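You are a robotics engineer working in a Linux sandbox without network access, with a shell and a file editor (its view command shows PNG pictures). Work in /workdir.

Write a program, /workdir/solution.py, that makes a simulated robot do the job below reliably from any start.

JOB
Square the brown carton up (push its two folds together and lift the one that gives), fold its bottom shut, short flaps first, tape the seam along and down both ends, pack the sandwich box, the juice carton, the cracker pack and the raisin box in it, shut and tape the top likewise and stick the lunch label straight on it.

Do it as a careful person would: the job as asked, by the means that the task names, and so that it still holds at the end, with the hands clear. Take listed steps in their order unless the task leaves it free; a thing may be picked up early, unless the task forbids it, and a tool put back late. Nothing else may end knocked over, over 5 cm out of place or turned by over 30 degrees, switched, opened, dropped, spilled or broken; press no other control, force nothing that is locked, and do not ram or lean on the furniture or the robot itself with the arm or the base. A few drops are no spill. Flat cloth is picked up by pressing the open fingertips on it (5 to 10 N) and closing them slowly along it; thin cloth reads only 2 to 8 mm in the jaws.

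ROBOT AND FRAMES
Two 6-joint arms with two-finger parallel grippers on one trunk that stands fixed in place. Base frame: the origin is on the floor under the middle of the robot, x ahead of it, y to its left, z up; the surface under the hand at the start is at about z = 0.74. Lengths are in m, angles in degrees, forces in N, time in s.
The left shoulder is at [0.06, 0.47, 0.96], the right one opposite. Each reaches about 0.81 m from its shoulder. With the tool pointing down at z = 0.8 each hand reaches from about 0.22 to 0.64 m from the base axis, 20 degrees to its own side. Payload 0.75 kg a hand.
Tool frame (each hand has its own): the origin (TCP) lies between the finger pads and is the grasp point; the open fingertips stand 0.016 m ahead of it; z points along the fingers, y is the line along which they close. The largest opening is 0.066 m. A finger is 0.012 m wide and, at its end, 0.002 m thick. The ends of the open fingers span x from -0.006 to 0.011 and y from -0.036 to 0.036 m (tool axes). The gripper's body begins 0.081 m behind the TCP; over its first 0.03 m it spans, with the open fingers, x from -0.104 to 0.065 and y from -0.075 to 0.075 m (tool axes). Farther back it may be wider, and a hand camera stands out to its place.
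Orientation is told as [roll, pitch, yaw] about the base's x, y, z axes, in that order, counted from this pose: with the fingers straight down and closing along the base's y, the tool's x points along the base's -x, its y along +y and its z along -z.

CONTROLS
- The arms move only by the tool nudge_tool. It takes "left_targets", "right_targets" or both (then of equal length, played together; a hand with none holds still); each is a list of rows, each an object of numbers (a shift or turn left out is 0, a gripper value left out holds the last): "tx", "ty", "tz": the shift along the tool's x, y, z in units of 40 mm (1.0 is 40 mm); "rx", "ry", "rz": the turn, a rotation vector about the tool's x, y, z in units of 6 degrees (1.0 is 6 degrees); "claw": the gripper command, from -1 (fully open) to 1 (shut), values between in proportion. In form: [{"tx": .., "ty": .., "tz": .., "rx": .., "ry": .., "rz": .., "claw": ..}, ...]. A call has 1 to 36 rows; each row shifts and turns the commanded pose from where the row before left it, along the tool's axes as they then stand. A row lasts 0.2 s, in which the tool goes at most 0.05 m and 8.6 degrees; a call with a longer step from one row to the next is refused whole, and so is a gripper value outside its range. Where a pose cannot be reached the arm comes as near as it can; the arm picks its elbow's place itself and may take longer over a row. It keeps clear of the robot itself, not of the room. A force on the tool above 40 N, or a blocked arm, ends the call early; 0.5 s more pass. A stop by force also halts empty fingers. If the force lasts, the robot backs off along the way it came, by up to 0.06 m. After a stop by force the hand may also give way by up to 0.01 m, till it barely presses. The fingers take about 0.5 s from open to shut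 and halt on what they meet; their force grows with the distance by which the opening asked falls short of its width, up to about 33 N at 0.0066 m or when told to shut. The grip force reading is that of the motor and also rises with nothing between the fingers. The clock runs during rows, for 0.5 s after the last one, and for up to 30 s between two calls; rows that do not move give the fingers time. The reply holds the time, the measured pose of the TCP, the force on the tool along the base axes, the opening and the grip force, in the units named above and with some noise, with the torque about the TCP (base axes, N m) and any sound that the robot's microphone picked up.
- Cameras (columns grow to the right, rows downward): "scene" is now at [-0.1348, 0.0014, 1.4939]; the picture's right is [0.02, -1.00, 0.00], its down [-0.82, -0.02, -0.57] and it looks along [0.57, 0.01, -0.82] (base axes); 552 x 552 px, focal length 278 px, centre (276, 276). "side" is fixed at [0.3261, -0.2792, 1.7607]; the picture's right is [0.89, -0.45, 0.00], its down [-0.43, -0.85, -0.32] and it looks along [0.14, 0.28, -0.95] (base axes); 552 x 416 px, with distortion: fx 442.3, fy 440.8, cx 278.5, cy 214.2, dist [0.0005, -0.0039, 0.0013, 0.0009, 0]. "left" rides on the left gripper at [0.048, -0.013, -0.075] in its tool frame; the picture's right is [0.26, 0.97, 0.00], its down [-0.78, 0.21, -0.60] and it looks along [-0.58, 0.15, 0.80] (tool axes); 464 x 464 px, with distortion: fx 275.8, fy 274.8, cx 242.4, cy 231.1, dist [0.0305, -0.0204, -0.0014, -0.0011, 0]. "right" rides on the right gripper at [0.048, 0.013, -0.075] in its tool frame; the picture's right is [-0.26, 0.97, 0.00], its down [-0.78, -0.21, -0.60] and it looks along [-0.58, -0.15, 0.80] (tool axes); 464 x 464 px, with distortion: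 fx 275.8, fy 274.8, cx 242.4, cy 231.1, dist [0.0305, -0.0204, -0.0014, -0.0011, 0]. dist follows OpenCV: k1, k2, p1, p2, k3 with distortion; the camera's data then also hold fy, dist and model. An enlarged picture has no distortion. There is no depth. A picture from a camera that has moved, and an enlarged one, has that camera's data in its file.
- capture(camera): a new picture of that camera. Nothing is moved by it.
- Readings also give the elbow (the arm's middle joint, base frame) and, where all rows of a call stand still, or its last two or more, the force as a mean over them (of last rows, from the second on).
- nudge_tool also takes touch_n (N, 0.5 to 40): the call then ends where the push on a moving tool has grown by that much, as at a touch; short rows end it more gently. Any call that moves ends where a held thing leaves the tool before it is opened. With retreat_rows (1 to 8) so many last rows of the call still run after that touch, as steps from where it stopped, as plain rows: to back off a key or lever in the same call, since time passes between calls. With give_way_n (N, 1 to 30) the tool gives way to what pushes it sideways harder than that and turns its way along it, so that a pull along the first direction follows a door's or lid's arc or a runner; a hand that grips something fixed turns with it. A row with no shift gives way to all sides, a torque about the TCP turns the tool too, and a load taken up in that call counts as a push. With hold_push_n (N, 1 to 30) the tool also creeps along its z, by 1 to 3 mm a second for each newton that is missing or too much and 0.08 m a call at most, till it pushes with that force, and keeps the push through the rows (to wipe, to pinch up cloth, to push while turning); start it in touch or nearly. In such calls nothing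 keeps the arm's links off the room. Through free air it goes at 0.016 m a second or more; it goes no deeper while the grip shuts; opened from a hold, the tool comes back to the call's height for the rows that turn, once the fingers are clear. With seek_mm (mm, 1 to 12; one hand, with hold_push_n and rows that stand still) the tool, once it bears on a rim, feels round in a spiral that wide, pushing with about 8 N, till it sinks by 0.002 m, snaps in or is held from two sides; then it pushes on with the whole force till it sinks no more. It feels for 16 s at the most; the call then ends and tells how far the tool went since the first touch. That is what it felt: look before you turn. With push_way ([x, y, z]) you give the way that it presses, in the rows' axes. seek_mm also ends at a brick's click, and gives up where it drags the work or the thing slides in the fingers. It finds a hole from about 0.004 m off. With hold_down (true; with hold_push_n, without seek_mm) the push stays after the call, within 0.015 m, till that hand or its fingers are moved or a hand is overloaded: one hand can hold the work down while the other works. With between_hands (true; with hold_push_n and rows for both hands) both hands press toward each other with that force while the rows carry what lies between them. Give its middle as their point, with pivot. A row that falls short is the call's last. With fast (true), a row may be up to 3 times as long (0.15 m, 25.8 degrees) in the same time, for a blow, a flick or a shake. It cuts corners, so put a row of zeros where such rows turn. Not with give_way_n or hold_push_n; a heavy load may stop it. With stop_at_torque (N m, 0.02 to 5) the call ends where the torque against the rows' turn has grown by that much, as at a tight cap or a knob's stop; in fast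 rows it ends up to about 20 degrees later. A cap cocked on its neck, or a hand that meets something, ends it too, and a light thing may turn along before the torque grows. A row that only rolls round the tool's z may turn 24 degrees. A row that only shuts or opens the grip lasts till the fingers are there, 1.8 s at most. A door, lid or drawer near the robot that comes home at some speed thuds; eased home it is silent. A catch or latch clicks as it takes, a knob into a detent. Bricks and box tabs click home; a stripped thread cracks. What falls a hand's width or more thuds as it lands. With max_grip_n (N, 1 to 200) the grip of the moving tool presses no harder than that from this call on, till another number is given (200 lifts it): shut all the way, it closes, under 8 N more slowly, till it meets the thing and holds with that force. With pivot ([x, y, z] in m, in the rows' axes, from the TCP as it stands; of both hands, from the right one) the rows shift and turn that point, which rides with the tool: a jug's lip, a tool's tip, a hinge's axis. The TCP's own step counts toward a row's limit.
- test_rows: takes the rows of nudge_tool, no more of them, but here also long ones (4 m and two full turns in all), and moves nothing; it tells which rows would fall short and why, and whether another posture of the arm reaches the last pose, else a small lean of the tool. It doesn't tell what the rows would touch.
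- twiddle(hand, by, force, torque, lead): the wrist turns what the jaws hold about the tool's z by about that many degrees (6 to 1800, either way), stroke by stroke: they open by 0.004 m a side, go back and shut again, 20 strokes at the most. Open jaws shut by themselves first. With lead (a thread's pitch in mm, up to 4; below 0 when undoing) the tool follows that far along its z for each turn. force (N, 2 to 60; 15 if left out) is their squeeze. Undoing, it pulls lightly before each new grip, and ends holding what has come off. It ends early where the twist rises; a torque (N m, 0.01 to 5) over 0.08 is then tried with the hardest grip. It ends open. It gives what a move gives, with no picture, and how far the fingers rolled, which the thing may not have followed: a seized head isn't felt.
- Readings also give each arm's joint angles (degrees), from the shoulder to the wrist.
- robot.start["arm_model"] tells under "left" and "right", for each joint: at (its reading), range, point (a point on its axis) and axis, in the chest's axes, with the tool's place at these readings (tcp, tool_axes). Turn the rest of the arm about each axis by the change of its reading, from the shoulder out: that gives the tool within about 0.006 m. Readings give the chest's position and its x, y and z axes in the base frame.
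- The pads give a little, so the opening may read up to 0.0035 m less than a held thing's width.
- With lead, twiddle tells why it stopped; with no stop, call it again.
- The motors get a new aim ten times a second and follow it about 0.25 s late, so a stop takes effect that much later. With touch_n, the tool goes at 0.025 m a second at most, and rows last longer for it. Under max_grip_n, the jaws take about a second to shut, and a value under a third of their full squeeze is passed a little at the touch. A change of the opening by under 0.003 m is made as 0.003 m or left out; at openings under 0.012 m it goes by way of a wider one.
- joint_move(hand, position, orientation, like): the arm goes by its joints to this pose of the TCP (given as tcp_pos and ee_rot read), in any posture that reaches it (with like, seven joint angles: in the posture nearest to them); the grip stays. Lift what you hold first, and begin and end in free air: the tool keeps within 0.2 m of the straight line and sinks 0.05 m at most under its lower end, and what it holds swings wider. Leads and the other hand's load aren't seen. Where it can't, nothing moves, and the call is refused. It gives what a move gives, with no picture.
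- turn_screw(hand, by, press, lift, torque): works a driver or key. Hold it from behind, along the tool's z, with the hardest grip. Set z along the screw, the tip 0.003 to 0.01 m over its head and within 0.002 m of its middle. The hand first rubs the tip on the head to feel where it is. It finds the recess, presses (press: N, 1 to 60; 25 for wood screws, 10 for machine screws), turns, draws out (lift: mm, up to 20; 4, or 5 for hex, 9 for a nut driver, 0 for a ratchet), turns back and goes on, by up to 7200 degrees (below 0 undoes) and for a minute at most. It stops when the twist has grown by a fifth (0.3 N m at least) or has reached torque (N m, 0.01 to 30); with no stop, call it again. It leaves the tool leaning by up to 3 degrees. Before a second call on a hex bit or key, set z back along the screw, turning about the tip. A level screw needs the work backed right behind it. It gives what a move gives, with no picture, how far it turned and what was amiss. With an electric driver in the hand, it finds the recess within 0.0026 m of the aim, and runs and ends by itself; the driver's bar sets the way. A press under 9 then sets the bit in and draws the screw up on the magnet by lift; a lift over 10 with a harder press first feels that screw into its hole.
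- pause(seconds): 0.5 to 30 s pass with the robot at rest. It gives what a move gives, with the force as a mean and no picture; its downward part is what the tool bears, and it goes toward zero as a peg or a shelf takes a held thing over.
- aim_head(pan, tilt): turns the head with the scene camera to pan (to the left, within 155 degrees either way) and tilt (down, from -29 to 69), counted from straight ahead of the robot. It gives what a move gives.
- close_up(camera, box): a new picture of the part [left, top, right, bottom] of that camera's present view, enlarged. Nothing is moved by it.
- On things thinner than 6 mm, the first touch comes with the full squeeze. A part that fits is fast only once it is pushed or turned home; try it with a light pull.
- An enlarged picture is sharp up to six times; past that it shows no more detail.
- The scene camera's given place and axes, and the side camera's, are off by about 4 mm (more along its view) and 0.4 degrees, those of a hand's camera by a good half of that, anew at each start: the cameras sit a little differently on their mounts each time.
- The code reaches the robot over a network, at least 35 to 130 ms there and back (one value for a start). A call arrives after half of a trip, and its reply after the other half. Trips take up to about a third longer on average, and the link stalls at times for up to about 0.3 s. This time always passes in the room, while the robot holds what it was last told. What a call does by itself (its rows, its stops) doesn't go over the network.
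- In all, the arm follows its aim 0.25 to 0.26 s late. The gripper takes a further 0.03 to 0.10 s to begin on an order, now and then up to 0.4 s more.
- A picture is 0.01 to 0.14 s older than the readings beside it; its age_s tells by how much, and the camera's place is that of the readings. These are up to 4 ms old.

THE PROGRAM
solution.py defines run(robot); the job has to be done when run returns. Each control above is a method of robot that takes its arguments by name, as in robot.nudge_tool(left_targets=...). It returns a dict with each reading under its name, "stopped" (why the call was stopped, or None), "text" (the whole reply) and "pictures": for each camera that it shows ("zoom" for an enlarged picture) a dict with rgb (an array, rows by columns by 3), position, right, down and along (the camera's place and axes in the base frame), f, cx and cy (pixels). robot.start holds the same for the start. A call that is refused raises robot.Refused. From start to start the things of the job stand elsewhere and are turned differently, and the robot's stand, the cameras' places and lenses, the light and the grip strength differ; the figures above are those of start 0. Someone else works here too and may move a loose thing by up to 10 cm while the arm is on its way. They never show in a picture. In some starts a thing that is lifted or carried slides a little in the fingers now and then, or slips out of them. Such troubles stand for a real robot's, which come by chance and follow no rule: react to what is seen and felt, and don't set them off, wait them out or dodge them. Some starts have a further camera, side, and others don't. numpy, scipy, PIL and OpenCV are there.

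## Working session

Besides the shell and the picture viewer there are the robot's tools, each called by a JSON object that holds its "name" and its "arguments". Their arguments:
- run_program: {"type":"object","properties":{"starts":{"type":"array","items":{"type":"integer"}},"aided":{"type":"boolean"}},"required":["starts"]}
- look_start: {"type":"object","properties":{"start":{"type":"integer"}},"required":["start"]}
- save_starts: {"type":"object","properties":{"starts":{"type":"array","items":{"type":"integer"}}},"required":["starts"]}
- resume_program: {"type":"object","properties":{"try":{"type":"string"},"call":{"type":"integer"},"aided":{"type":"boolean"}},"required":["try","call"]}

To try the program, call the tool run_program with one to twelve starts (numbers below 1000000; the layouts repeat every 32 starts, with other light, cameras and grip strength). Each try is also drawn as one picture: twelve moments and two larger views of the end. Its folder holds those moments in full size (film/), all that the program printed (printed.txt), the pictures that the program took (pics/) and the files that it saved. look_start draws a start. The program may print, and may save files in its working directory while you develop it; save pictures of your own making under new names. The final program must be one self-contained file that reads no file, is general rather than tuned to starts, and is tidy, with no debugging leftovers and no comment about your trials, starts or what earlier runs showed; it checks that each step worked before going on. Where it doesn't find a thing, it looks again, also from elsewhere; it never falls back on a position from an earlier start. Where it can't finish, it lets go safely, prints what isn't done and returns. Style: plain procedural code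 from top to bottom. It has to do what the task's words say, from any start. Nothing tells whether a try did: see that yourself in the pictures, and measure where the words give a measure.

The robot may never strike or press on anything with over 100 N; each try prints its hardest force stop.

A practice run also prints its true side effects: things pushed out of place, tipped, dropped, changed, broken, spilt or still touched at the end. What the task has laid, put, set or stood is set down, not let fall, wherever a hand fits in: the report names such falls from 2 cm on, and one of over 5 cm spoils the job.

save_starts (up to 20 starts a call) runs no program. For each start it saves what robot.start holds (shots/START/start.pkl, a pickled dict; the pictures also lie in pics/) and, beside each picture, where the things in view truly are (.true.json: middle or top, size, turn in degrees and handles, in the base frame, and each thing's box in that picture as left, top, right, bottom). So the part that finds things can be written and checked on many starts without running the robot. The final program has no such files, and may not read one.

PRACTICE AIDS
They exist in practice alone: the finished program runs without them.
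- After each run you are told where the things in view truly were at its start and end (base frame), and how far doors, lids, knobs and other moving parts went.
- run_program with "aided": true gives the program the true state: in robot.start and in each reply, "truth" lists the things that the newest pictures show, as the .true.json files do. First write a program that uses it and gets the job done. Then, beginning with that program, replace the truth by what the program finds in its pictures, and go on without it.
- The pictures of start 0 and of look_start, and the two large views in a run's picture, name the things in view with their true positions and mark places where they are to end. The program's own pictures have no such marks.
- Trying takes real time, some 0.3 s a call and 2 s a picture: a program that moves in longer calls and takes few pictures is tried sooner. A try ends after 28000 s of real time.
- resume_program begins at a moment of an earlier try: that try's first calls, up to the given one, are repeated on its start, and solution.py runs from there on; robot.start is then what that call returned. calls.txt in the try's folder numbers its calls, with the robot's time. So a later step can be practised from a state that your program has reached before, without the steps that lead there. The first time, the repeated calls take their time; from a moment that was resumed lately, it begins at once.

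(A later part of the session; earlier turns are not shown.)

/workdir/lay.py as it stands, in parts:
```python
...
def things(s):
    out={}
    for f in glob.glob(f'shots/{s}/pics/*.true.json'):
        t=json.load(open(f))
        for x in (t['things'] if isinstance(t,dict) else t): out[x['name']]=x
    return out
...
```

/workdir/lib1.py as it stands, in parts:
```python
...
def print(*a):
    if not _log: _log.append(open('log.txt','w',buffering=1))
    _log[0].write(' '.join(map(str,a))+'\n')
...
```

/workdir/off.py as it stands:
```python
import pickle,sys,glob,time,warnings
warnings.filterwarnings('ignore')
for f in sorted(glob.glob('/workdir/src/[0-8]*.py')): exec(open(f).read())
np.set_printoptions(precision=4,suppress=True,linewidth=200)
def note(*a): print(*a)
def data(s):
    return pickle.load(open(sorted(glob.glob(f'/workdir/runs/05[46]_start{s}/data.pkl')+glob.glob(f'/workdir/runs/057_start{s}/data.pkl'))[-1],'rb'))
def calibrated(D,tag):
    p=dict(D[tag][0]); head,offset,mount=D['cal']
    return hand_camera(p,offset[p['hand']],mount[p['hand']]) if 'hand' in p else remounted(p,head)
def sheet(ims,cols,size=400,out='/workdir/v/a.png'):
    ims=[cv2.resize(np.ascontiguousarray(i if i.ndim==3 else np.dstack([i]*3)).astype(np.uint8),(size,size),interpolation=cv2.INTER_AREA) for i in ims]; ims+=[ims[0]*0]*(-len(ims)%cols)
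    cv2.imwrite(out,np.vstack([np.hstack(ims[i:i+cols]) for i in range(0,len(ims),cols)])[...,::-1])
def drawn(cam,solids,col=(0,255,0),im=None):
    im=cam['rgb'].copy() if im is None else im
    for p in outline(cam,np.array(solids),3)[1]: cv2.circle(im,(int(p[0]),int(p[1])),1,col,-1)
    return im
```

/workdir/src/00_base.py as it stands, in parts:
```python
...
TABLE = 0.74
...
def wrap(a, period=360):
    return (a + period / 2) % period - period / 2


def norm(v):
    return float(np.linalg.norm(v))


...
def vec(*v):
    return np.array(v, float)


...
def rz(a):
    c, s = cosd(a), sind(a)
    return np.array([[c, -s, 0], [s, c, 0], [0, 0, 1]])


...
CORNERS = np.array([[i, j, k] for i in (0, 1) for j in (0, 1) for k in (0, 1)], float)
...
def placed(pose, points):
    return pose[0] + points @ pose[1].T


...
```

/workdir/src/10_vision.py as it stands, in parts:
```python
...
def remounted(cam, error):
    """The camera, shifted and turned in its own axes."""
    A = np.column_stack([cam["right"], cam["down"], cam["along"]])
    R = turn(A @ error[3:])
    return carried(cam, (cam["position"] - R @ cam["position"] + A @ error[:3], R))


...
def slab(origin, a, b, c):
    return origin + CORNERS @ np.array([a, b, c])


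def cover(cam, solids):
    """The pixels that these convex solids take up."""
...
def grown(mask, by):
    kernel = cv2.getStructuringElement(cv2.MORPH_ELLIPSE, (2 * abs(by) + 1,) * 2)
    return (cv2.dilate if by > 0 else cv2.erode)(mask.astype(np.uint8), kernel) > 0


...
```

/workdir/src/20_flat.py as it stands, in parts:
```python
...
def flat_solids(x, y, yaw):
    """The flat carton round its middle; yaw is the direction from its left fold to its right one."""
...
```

```bash
cd /workdir && for r in 045 047 048 052 053; do echo "=== $r"; d=$(ls -d runs/${r}_*|head -1); awk '/^def main/{f=1} f' $d/solution.py | head -60; done
```

```text
=== 045
def main(robot):
    global HELD
    load(robot,'n'); HELD=S['HELD']; S['load']['right']=(0.42,vec(0.06,0,0.04))
    c,u,w=box(); c[2]=0.924; L=0.109; r=0.012; top=c-0.007*Z
    def G(a,b,lean): return gun_tool(c+a*u+b*Z,-u,Z,90-lean)
    def where(tag):
        p=compose(compose(pose_of('right'),HELD),(ROLLER,np.eye(3)))[0]-c; note(tag,'roller',(vec(p@u,p@w,p[2])*1000).round(),force_on('right'),width_of('right'))
    go('right',G(-L-r-0.01,-0.05,52),push=0*u,speed=0.04); where(0)
    for k in range(1,6):
        go('right',G(-L-r-0.01-0.016*k,-0.05+0.012*k,52-7*k),speed=0.05); where(k)
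    go('right',G(-L-r-0.09,0.06,17))
    go('left',ruler(top,u,0.02,0.045,0.03),push=0*Z); step('left',0.05*Z+0.05*w); call('capture',camera='left')
    T=compose(S['G'],(vec(-0.05,-0.017,-0.010),np.diag([1.,-1,-1]))); e=S['G'][1][:,0]
    way=[shifted(T,0.24*Z+0.06*e)]+[shifted(T,0.22*sind(a)*Z+0.2*(1-cosd(a))*e) for a in (50,40,30,20,10,0)]
    ready1('right',way); look(vec(0.36,-0.3,0.85),0.25,'over'); note(TR['red tape gun'])
    go('right',way[1:3],speed=0.07); S['load']['right']=(0.15,vec(0.06,0,0.04)); go('right',way[3:6],speed=0.07); S['load']['right']=(0,0*Z); go('right',way[6],speed=0.04); st('right')
    look(vec(0.36,-0.3,0.8),0.25,'laid',False); note(TR['red tape gun'])
    jaws('right',0.05,4); step('right',0.12*Z); look(vec(0.36,-0.3,0.8),0.25,'free',False); note(TR['red tape gun'])
    save('o')
    c,u,w=box(); c0=vec(c[0],c[1],TABLE+0.0905); c1=vec(0.40,0.0,TABLE+0.109)
    roll(c0,-w,c1,-heading(80),0.079,-45,45,vec(0,0,0.035),TABLE+0.155)
    look(c1,0.25,'lying'); save('p')
=== 047
def main(robot):
    load(robot,'p')
    A=fr((0.4345,-0.003,0.849),Z,heading(172)); B=fr((0.36,0.0,0.7945),heading(75),Z); put(A)
    park('right')
    ga=30; grasp=tip_at(vec(0,0.077,0.1275-0.035),axes(-Z*cosd(ga)-X*sind(ga),x=-X))
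    way=[compose(f,grasp) for f in carton_way(A,B,0.012)]
    ready1('left',[compose(way[0],(-0.06*Z,np.eye(3)))]+way,grip=0.05); go('left',way[0],speed=0.07); jaws('left',0,4); look(A[0],0.25,'pinch',False)
    go('left',way[1:5],speed=0.08,spin=25); look(A[0],0.25,'half',False); go('left',way[5:],speed=0.08,spin=25); st('left'); look(A[0],0.25,'down',False); jaws('left',0.03); step('left',0.07*Z); put(B)
    park('left'); look(B[0],0.25,'upright'); save('q')
    if type(robot).__name__=='Fake': TR['brown carton'].update(yaw=75,centre=vec(0.36,0,0.8)); TR['back wall'].update(centre=vec(0.36,0,0.8))
    for name in PACKS: pack(name,upright())
    save('r')
=== 048
def main(robot):
    load(robot,'r'); fake=type(robot).__name__=='Fake'
    C=carton_now('start'); put(C)
    crease_short_flaps(C,130); C=carton_now('creased'); park('left'); save('s')
    B=fr((0.355,-0.05,C[0][2]),heading(-28),Z)
    grasp=tip_at(vec(0,-0.077,0.096),axes(-Z-0.2*X,x=X))
    way=[compose(f,grasp) for f in carton_way(C,B,0)]
    ready1('right',[shifted(way[0],0.05*Z)]+way,grip=0.04); go('right',way[0],speed=0.07); jaws('right',0,4)
    go('right',way,spin=25); st('right'); watch('yawing'); jaws('right',0.03); step('right',0.06*Z); C=carton_now('yawed'); note(C[0]); save('t')
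    if fake: C=B
    if norm(rotvec(C[1].T@B[1]))>8: return
    put(C); fold_long_flaps(C); watch('roof'); press_long_flaps(C); watch('ruler'); put(C,(-0.0545,0.0545)); park('right'); save('u')
    look(vec(0.36,-0.36,0.77),0.2); g=TR['red tape gun']; G=(vec(*g['centre']),rz(g['yaw']))
    take_gun(G); look(vec(0.36,-0.3,0.9),0.25); held=S['HELD'] if fake else held_now(); note(held[0],TR['red tape gun']['tilt']); save('v',HELD=held,G=G)
    S['held']['right']=placed(held,(CORNERS-0.5)*(0.307,0.125,0.058))
    draw_tape(C,held); lay_gun(G); del S['held']['right']; park(*HANDS); look(C[0],0.16,'end'); save('w')
=== 052
def main(robot):
    load(robot,'v'); held=S['HELD']; G=S['G']; C=carton_now()
    S['held']['right']=placed(held,(CORNERS-0.5)*(0.307,0.125,0.058))
    draw_tape(C,held); lay_gun(G); del S['held']['right']; park(*HANDS,grip=0.066); look(C[0],0.16,'end'); save('w')
    t=TR['lunch label']; Lb=(vec(*t['centre']),rz(t['yaw']+90)); ga=33
    grasp=tip_at(vec(-0.057+0.011,0,0),axes(X*cosd(ga)-Z*sind(ga),x=Y)); g=compose(Lb,grasp); a=Lb[1][:,0]
    def see(tag): look(Lb[0],0.1,tag,False); note(TR['lunch label'],force_on('right'),width_of('right')); call('capture',camera='right')
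    ready1('right',[shifted(g,0.04*Z-0.04*a),g],grip=0.036); go('right',shifted(g,-0.025*a)); go('right',g,speed=0.04); see('open'); save('x')
    jaws('right',0,4); see('shut')
    step('right',0.02*Z,speed=0.03); see('up'); step('right',0.03*Z-0.01*a,speed=0.03); see('up'); step('right',0.06*Z-0.03*a,speed=0.05); see('up'); save('y')
=== 053
def main(robot):
    load(robot,'y'); C=fr((0.354,-0.049,0.792),heading(-29),Z); u,w=C[1][:,0],C[1][:,1]; put(C,(-0.0545,0.0545))
    top=0.059; w0=-0.033
    def P(a,h,ga): return compose(C,tip_at(vec(a,w0,top+h),axes(X*cosd(ga)-Z*sind(ga),x=Y)))
    def see(tag): look(C[0]+0.06*Z,0.14,tag,False); t=TR['lunch label']; note(compose(inverse(C),(vec(*t['centre']),DOWN))[0],t['yaw'],t['tilt'],t['foot_top_z'],force_on('right'),width_of('right'))
    step('right',0.03*Z)
    way=[P(-0.021,0.1,33),P(-0.021,0.07,33)]+[P(0.057-0.102*cosd(a),0.102*sind(a)+0.004,g) for a,g in ((35,34),(25,36),(15,38),(7,40),(0,42))]
    audit('right',way,S['aim']['right'])
    go('right',way[0],speed=0.08); see('over'); go('right',way[1],speed=0.04); see('near')
    go('right',way[2:4],speed=0.03); see('25'); go('right',way[4:],speed=0.03); see('0'); save('z')
    def Lp(a,h): return across_seam(C,a+0.015,w0-0.015,h+0.005)
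    ready1('left',[Lp(0.0,0.05),Lp(0.0,0)],grip=0); go('left',Lp(0,0),speed=0.05); go('left',Lp(0,0),push=-8*Z,least=3); see('held')
    jaws('right',0.012); see('open'); step('right',-0.03*u,speed=0.03); see('out'); step('right',0.05*Z-0.03*u); see('away'); save('z2')
    go('left',Lp(0,0.03),push=0*Z); see('free')
```

```bash
cd /workdir && ls shots; python3 lay.py; python3 -c "
import json,glob
from lay import things
T=things(13)
for n,x in T.items(): print(n,{k:v for k,v in x.items() if k not in('name','box')})
"
```

```text
0
1
10
11
12
13
14
15
2
3
4
5
6
7
8
9
['cane basket', 'cracker pack', 'juice carton', 'label feeder', 'lunch label', 'lunch tray', 'raisin box', 'red napkin', 'red tape gun', 'sandwich box', 'teal t-shirt']
brown carton {'centre': [0.434, 0.088, 0.742], 'size': [0.21, 0.101, 0.004], 'yaw': -79.0, 'tilt': 0, 'foot_top_z': [0.74, 0.743]}
sandwich box {'centre': [0.519, 0.501, 0.764], 'size': [0.125, 0.052, 0.04], 'yaw': 3.0, 'tilt': 0, 'foot_top_z': [0.744, 0.784]}
brown carton inside {'top': [0.391, 0.079, 0.818], 'size': [0.198, 0.138], 'yaw': -79.0}
juice carton {'centre': [0.524, 0.423, 0.763], 'size': [0.118, 0.047, 0.038], 'yaw': 3.0, 'tilt': 0, 'foot_top_z': [0.744, 0.782]}
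cracker pack {'centre': [0.527, 0.35, 0.758], 'size': [0.1, 0.045, 0.028], 'yaw': 3.0, 'tilt': 0, 'foot_top_z': [0.744, 0.772]}
raisin box {'centre': [0.531, 0.28, 0.755], 'size': [0.062, 0.042, 0.022], 'yaw': 3.0, 'tilt': 0, 'foot_top_z': [0.744, 0.766]}
lunch label {'centre': [0.506, -0.289, 0.815], 'size': [0.076, 0.114, 0.0], 'yaw': -84.0, 'tilt': 0, 'foot_top_z': [0.814, 0.816]}
brown carton back bottom flap {'centre': [0.375, -0.076, 0.751], 'handles': [[0.352, -0.115, 0.751]], 'moves': 'turns', 'axis': [0.18, -0.98, 0.0], 'pivot': [0.412, -0.069, 0.751], 'now': 0.0, 'shut_open': [90.0, 0.0]}
brown carton back wall {'centre': [0.462, -0.06, 0.751], 'moves': 'turns', 'axis': [-0.98, -0.18, 0.0], 'pivot': [0.481, -0.163, 0.749], 'now': 178.0, 'shut_open': [90.0, 0.0]}
brown carton front bottom flap {'centre': [0.347, 0.071, 0.742], 'handles': [[0.312, 0.099, 0.742]], 'moves': 'turns', 'axis': [-0.18, 0.98, 0.0], 'pivot': [0.385, 0.078, 0.742], 'now': 0.0, 'shut_open': [90.0, 0.0]}
brown carton left bottom flap {'centre': [0.345, 0.102, 0.748], 'handles': [[0.32, 0.073, 0.749]], 'moves': 'turns', 'axis': [0.18, -0.98, 0.03], 'pivot': [0.383, 0.109, 0.748], 'now': 0.0, 'shut_open': [90.0, 0.0]}
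brown carton left wall {'centre': [0.429, 0.117, 0.748], 'moves': 'turns', 'axis': [-0.98, -0.18, 0.0], 'pivot': [0.443, 0.043, 0.749], 'now': 2.0, 'shut_open': [90.0, 0.0]}
brown carton back top flap {'centre': [0.549, -0.043, 0.751], 'handles': [[0.579, -0.038, 0.751]], 'moves': 'turns', 'axis': [-0.18, 0.98, 0.0], 'pivot': [0.512, -0.05, 0.751], 'now': 0.0, 'shut_open': [90.0, 0.0]}
brown carton front top flap {'centre': [0.522, 0.104, 0.742], 'handles': [[0.551, 0.109, 0.742]], 'moves': 'turns', 'axis': [0.18, -0.98, 0.0], 'pivot': [0.484, 0.097, 0.742], 'now': 0.0, 'shut_open': [90.0, 0.0]}
brown carton left top flap {'centre': [0.512, 0.133, 0.748], 'handles': [[0.542, 0.138, 0.748]], 'moves': 'turns', 'axis': [-0.18, 0.98, -0.03], 'pivot': [0.475, 0.126, 0.748], 'now': 0.0, 'shut_open': [90.0, 0.0]}
lunch tray {'centre': [0.525, 0.393, 0.745], 'size': [0.17, 0.3, 0.01], 'yaw': 3.0, 'tilt': 0, 'foot_top_z': [0.74, 0.75]}
```

View /workdir/v/lay.png

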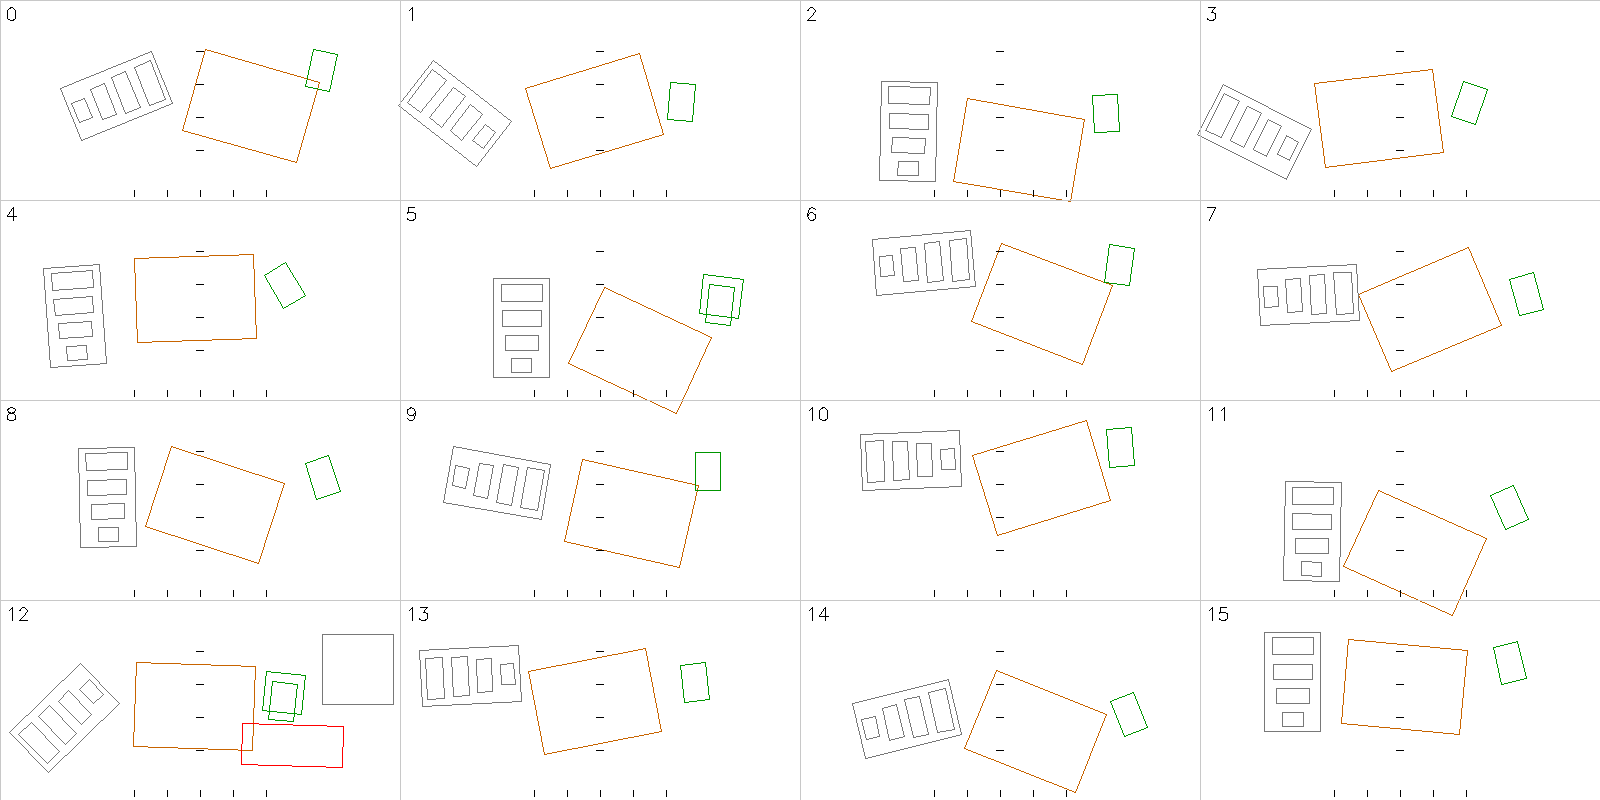

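```bash
cd /workdir && cat > t1.py <<'E'
exec(open('off.py').read())
SS=[0,1,34,3,4,5,6,7,8,9,10,11,12,14]
ims=[]
for s in SS[:12]:
    D=data(s); ims.append(D['left'][0]['rgb'])
print(ims[0].shape)
sheet(ims,4,400)
E
python3 t1.py
```

```text
(552, 552, 3)
```

View /workdir/v/a.png

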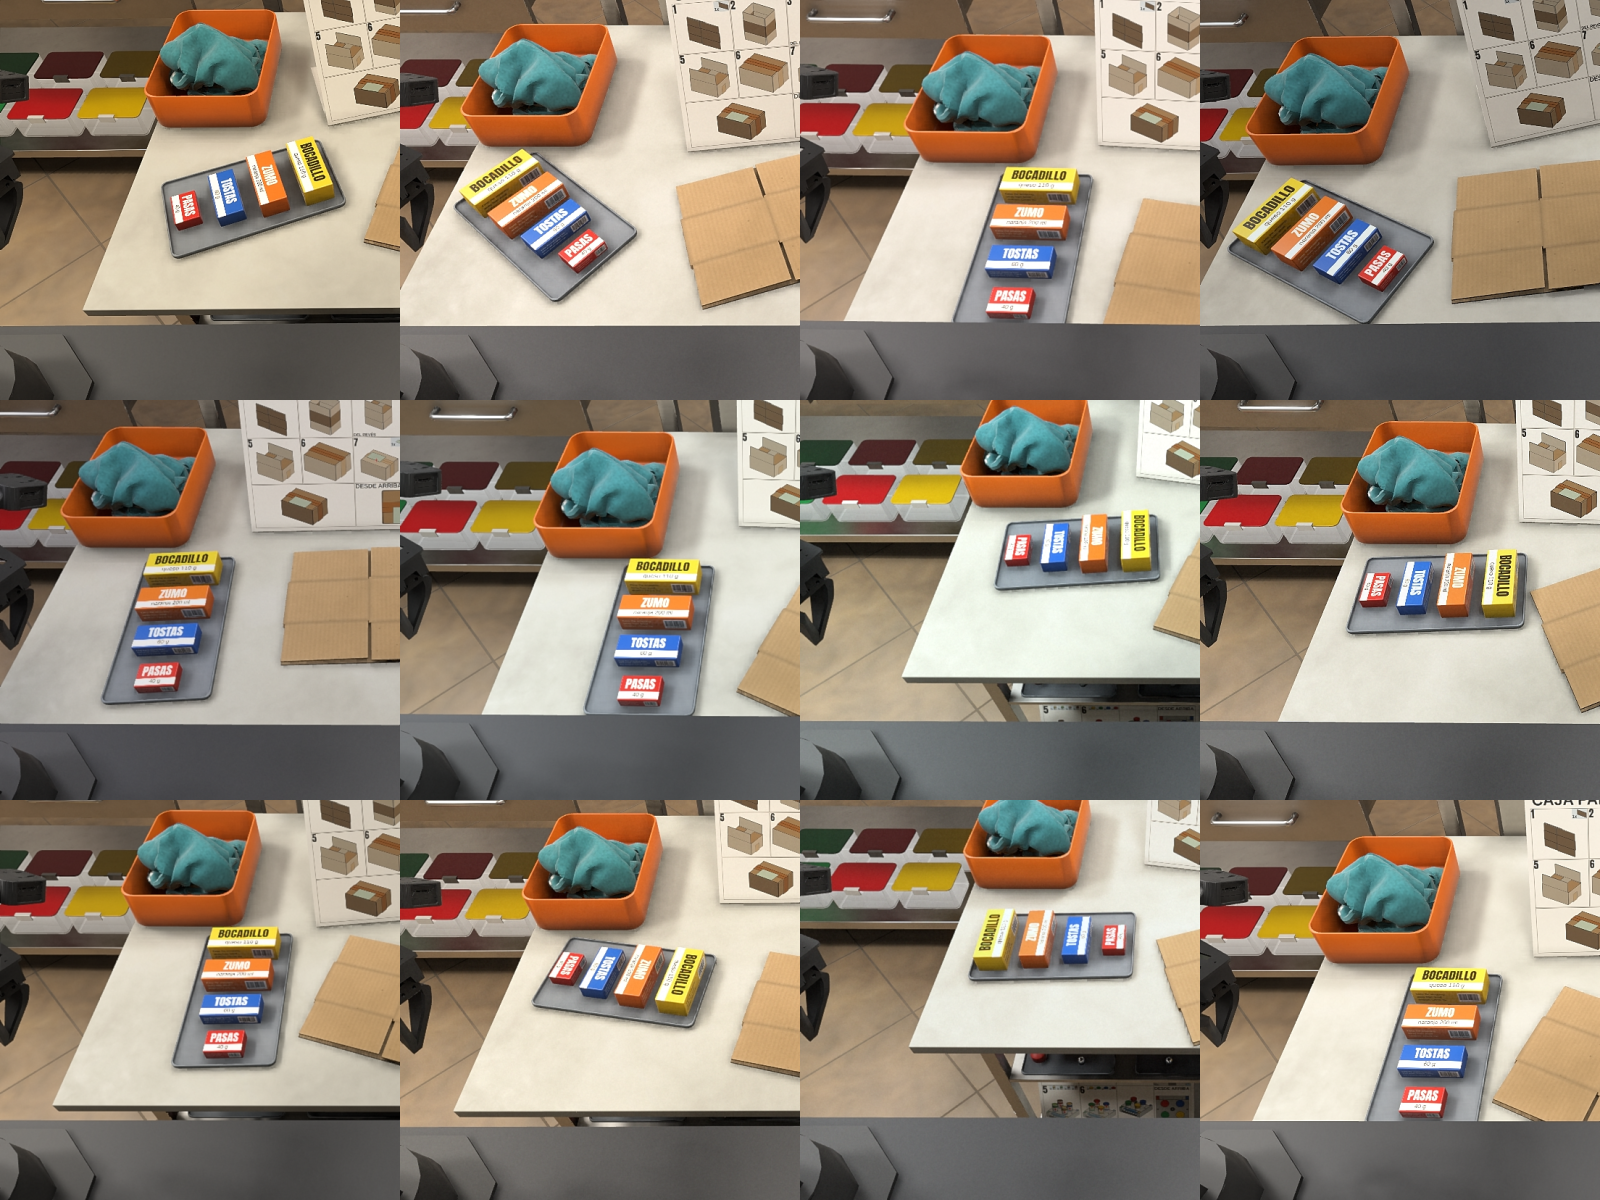

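```bash
cd /workdir && cat > t1.py <<'E'
exec(open('off.py').read())
SS=[0,1,34,3,4,5,6,7,8,9,10,11,12,14]
ims=[]
for s in SS[:12]:
    D=data(s); ims.append(D['right'][0]['rgb'])
sheet(ims,4,400)
E
python3 t1.py
```

```text
(no output)
```

View /workdir/v/a.png

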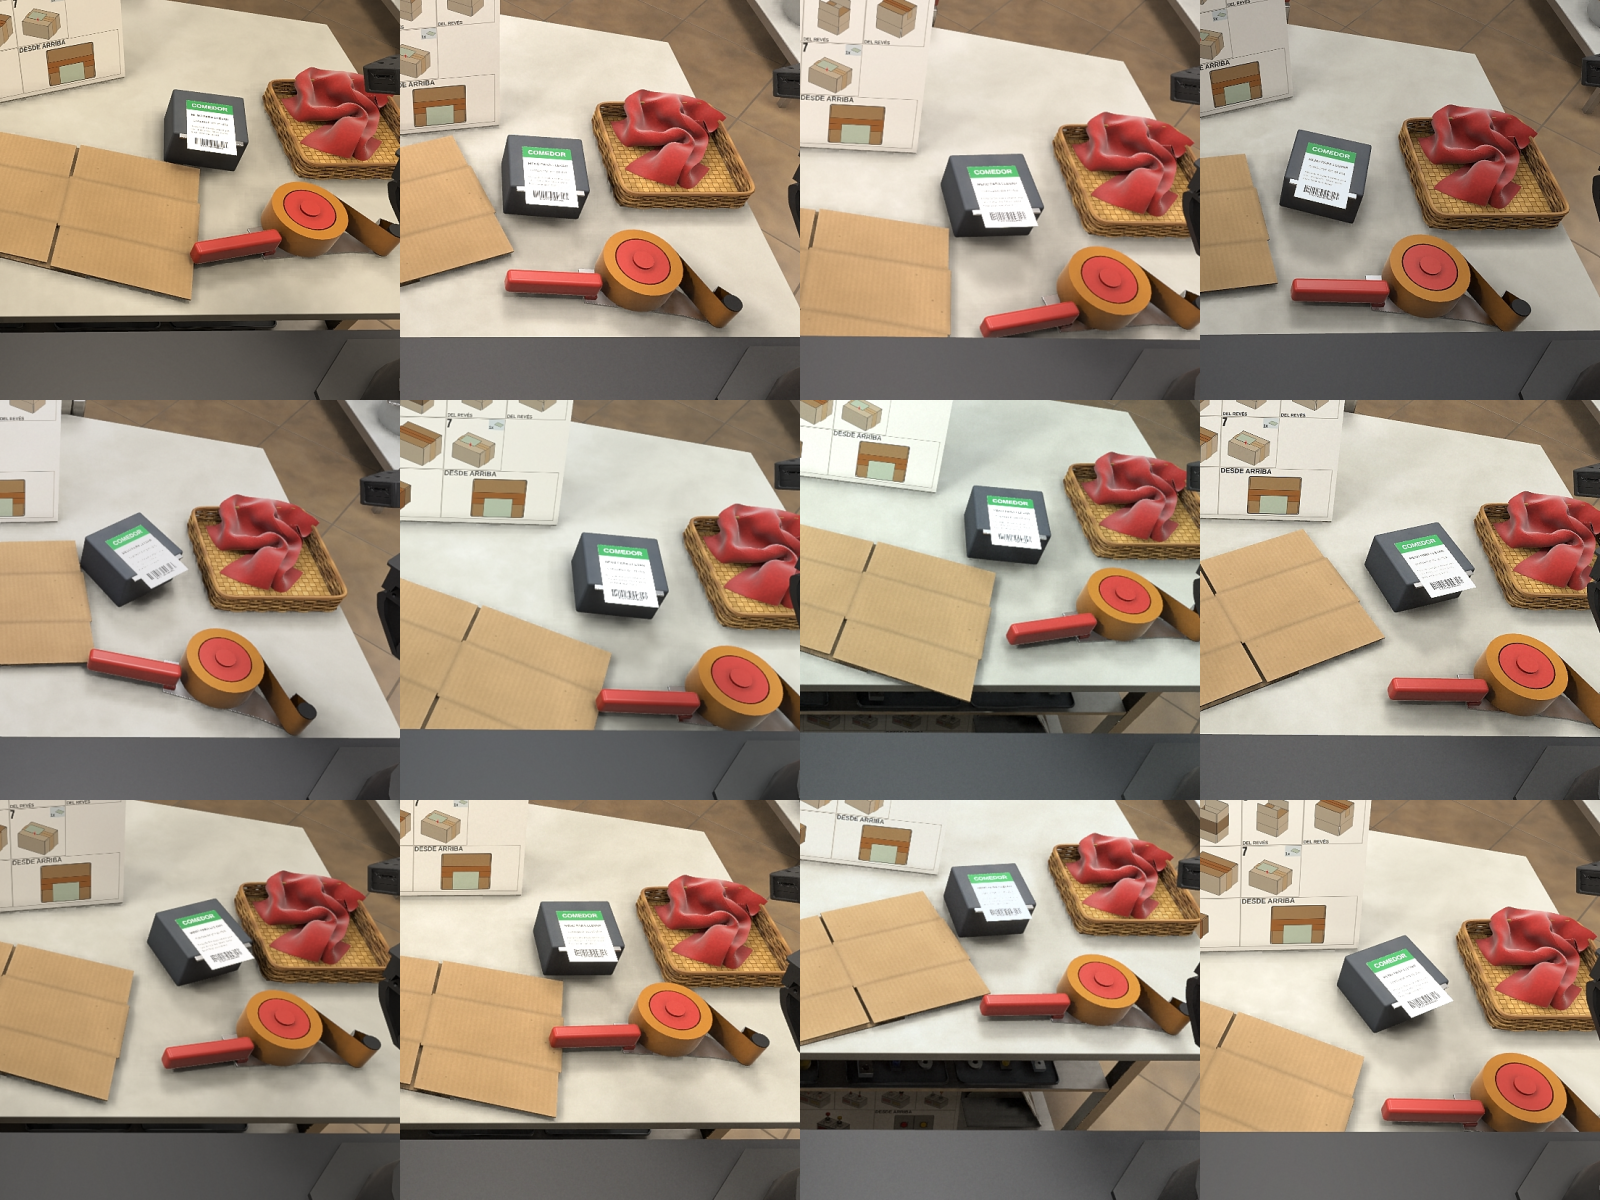

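```bash
cd /workdir && cat > t1.py <<'E'
exec(open('off.py').read())
SS=[0,1,34,3,4,5,6,7,8,9,10,11,12,14]
P=['sandwich box','juice carton','cracker pack','raisin box']
def hsv(cam): return cv2.cvtColor(cv2.GaussianBlur(cam['rgb'].astype(np.float32)/255,(0,0),0.7),cv2.COLOR_RGB2HSV)
def box(t): return placed((vec(*t['centre']),rz(t['yaw'])),(CORNERS-0.5)*t['size'])
R={}
def add(k,cam,solids,smin=0.4):
    h=hsv(cam)[grown(cover(cam,solids),-2)]; h=h[(h[:,1]>smin)&(h[:,2]>0.12)]
    if len(h)>30: R.setdefault(k,[]).append(np.r_[np.percentile(wrap(h[:,0]),(10,50,90)),np.percentile(h[:,1],(10,50,90)),np.percentile(h[:,2],(10,50,90))])
for s in SS:
    D=data(s); T=D['label'][1]
    sizes={n:T[n]['size'] for n in P+['lunch label','lunch tray','red tape gun']}
    if s==0: s0=sizes
    assert sizes==s0,(s,sizes)
    last=list(D.values())[-1]; last=last[1] if isinstance(last,tuple) and isinstance(last[1],dict) else T
    mv={n:(np.array(last[n]['centre'])-T[n]['centre']).round(3) for n in P+['lunch label','red tape gun','brown carton'] if norm(np.array(last[n]['centre'])-T[n]['centre'])>0.012}
    print(s,mv,[k for k in D if k not in('shots','cal','all','left','right','tray','gun','label')].__len__())
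    c=calibrated(D,'tray')
    for n in P:
        add(n,c,[box(T[n])])
        if n+' 3' in D: add(n+' hand',calibrated(D,n+' 3'),[box(D[n+' 3'][1][n])])
    c=calibrated(D,'gun'); g=T['red tape gun']; G=(vec(*g['centre']),rz(g['yaw']))
    add('handle',c,[placed(G,slab(vec(-0.157,-0.027,-0.015),0.128*X,0.02*Y,0.03*Z))])
    add('roll',c,[placed(G,slab(vec(0.07,0.0,0.024),0.012*X,0.02*Y,0.001*Z))])
    f,raw,ps=D['shots']['right']; add('card',remounted(raw,D['cal'][0]),flat_solids(*f),0.0)
    c=calibrated(D,'label'); t=T['lunch label']; L=(vec(*t['centre']),rz(t['yaw']+90))
    add('green',c,[placed(L,slab(vec(0.035,-0.03,0),0.02*X,0.06*Y,0.0001*Z))],0.2)
    add('white',c,[placed(L,slab(vec(-0.02,-0.03,0),0.04*X,0.06*Y,0.0001*Z))],0)
    add('feeder',c,[placed(L,slab(vec(0.06,-0.05,0),0.02*X,0.1*Y,0.0001*Z))],0)
    c=calibrated(D,'left'); add('table',c,[slab(vec(0.28,0.2,TABLE),0.02*X,0.02*Y,0.0001*Z)],0)
np.set_printoptions(precision=2)
for k,v in R.items(): v=np.array(v); print(k,len(v)); print('   ',v.min(0),v.max(0))
E
python3 t1.py
```

```text
0 {} 16
1 {} 10
34 {} 10
3 {} 10
4 {} 10
5 {} 10
6 {} 10
7 {'red tape gun': array([ 0.002, -0.012,  0.   ])} 10
8 {} 10
9 {} 10
10 {} 8
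11 {} 7
12 {} 16
14 {} 7
sandwich box 14
    [26.67 38.74 47.2   0.48  0.59  0.77  0.27  0.52  0.62] [46.88 54.89 60.59  0.69  0.82  0.91  0.38  0.75  1.  ]
sandwich box hand 14
    [39.3  45.61 46.88  0.48  0.68  0.88  0.21  0.68  0.74] [46.59 50.15 59.09  0.66  0.9   1.    0.45  0.96  1.  ]
juice carton 14
    [15.49 19.66 24.76  0.45  0.56  0.74  0.29  0.53  0.89] [20.8  28.57 29.91  0.7   0.84  0.85  0.49  0.98  1.  ]
juice carton hand 14
    [16.83 19.55 23.2   0.45  0.58  0.81  0.56  0.64  0.7 ] [22.36 24.26 26.87  0.66  0.91  0.96  0.84  0.96  1.  ]
cracker pack 14
    [-144.58 -143.08 -138.99    0.42    0.56    0.66    0.24    0.68    0.77] [-140.8  -138.36 -134.16    0.55    0.68    0.77    0.35    0.92    0.97]
cracker pack hand 14
    [-144.06 -142.64 -139.94    0.42    0.64    0.74    0.39    0.45    0.49] [-141.15 -139.66 -135.67    0.57    0.76    0.81    0.66    0.77    0.82]
raisin box 14
    [-0.34  2.01  2.78  0.42  0.61  0.71  0.29  0.57  0.82] [4.14 4.7  6.31 0.57 0.77 0.82 0.39 0.91 1.  ]
raisin box hand 13
    [0.14 2.85 3.86 0.47 0.72 0.8  0.43 0.62 0.69] [ 4.22  5.31 10.51  0.59  0.82  0.87  0.81  0.88  0.95]
handle 14
    [2.47 3.47 5.47 0.45 0.57 0.69 0.3  0.48 0.78] [ 5.08  6.12 11.9   0.56  0.67  0.76  0.44  0.78  0.97]
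roll 14
    [ 3.11  5.39 17.52  0.59  0.63  0.69  0.26  0.67  0.72] [32.61 33.49 34.35  0.69  0.72  0.83  0.83  0.89  0.92]
card 14
    [-147.35   31.96   32.46    0.02    0.37    0.38    0.39    0.65    0.69] [37.3  37.91 38.58  0.46  0.47  0.48  0.82  0.86  0.9 ]
green 14
    [120.47 127.42 128.43   0.26   0.48   0.51   0.52   0.54   0.65] [137.74 138.38 141.14   0.3    0.58   0.6    0.7    0.71   0.84]
white 14
    [-176.79 -164.78 -152.32    0.      0.      0.01    0.64    0.89    0.9 ] [ 69.52 136.13 176.53   0.06   0.07   0.11   0.83   1.     1.  ]
feeder 14
    [-174.71 -161.82 -145.2     0.01    0.02    0.04    0.32    0.32    0.35] [ 46.95  74.72 168.56   0.14   0.15   0.57   0.42   0.43   0.76]
table 14
    [-163.81 -149.37 -144.47    0.03    0.03    0.04    0.23    0.3     0.32] [54.18 57.82 79.61  0.41  0.41  0.5   0.94  0.95  0.95]
```

```bash
cd /workdir && cat > t2.py <<'E'
exec(open('off.py').read())
ims=[]
for s in (4,9):
    D=data(s)
    for t in ('label','label 5','gun 8','gun 3','sandwich box 3','raisin box 3','held a','held b'): ims.append(D[t][0]['rgb'])
sheet(ims,4,400)
E
python3 t2.py
```

```text
(no output)
```

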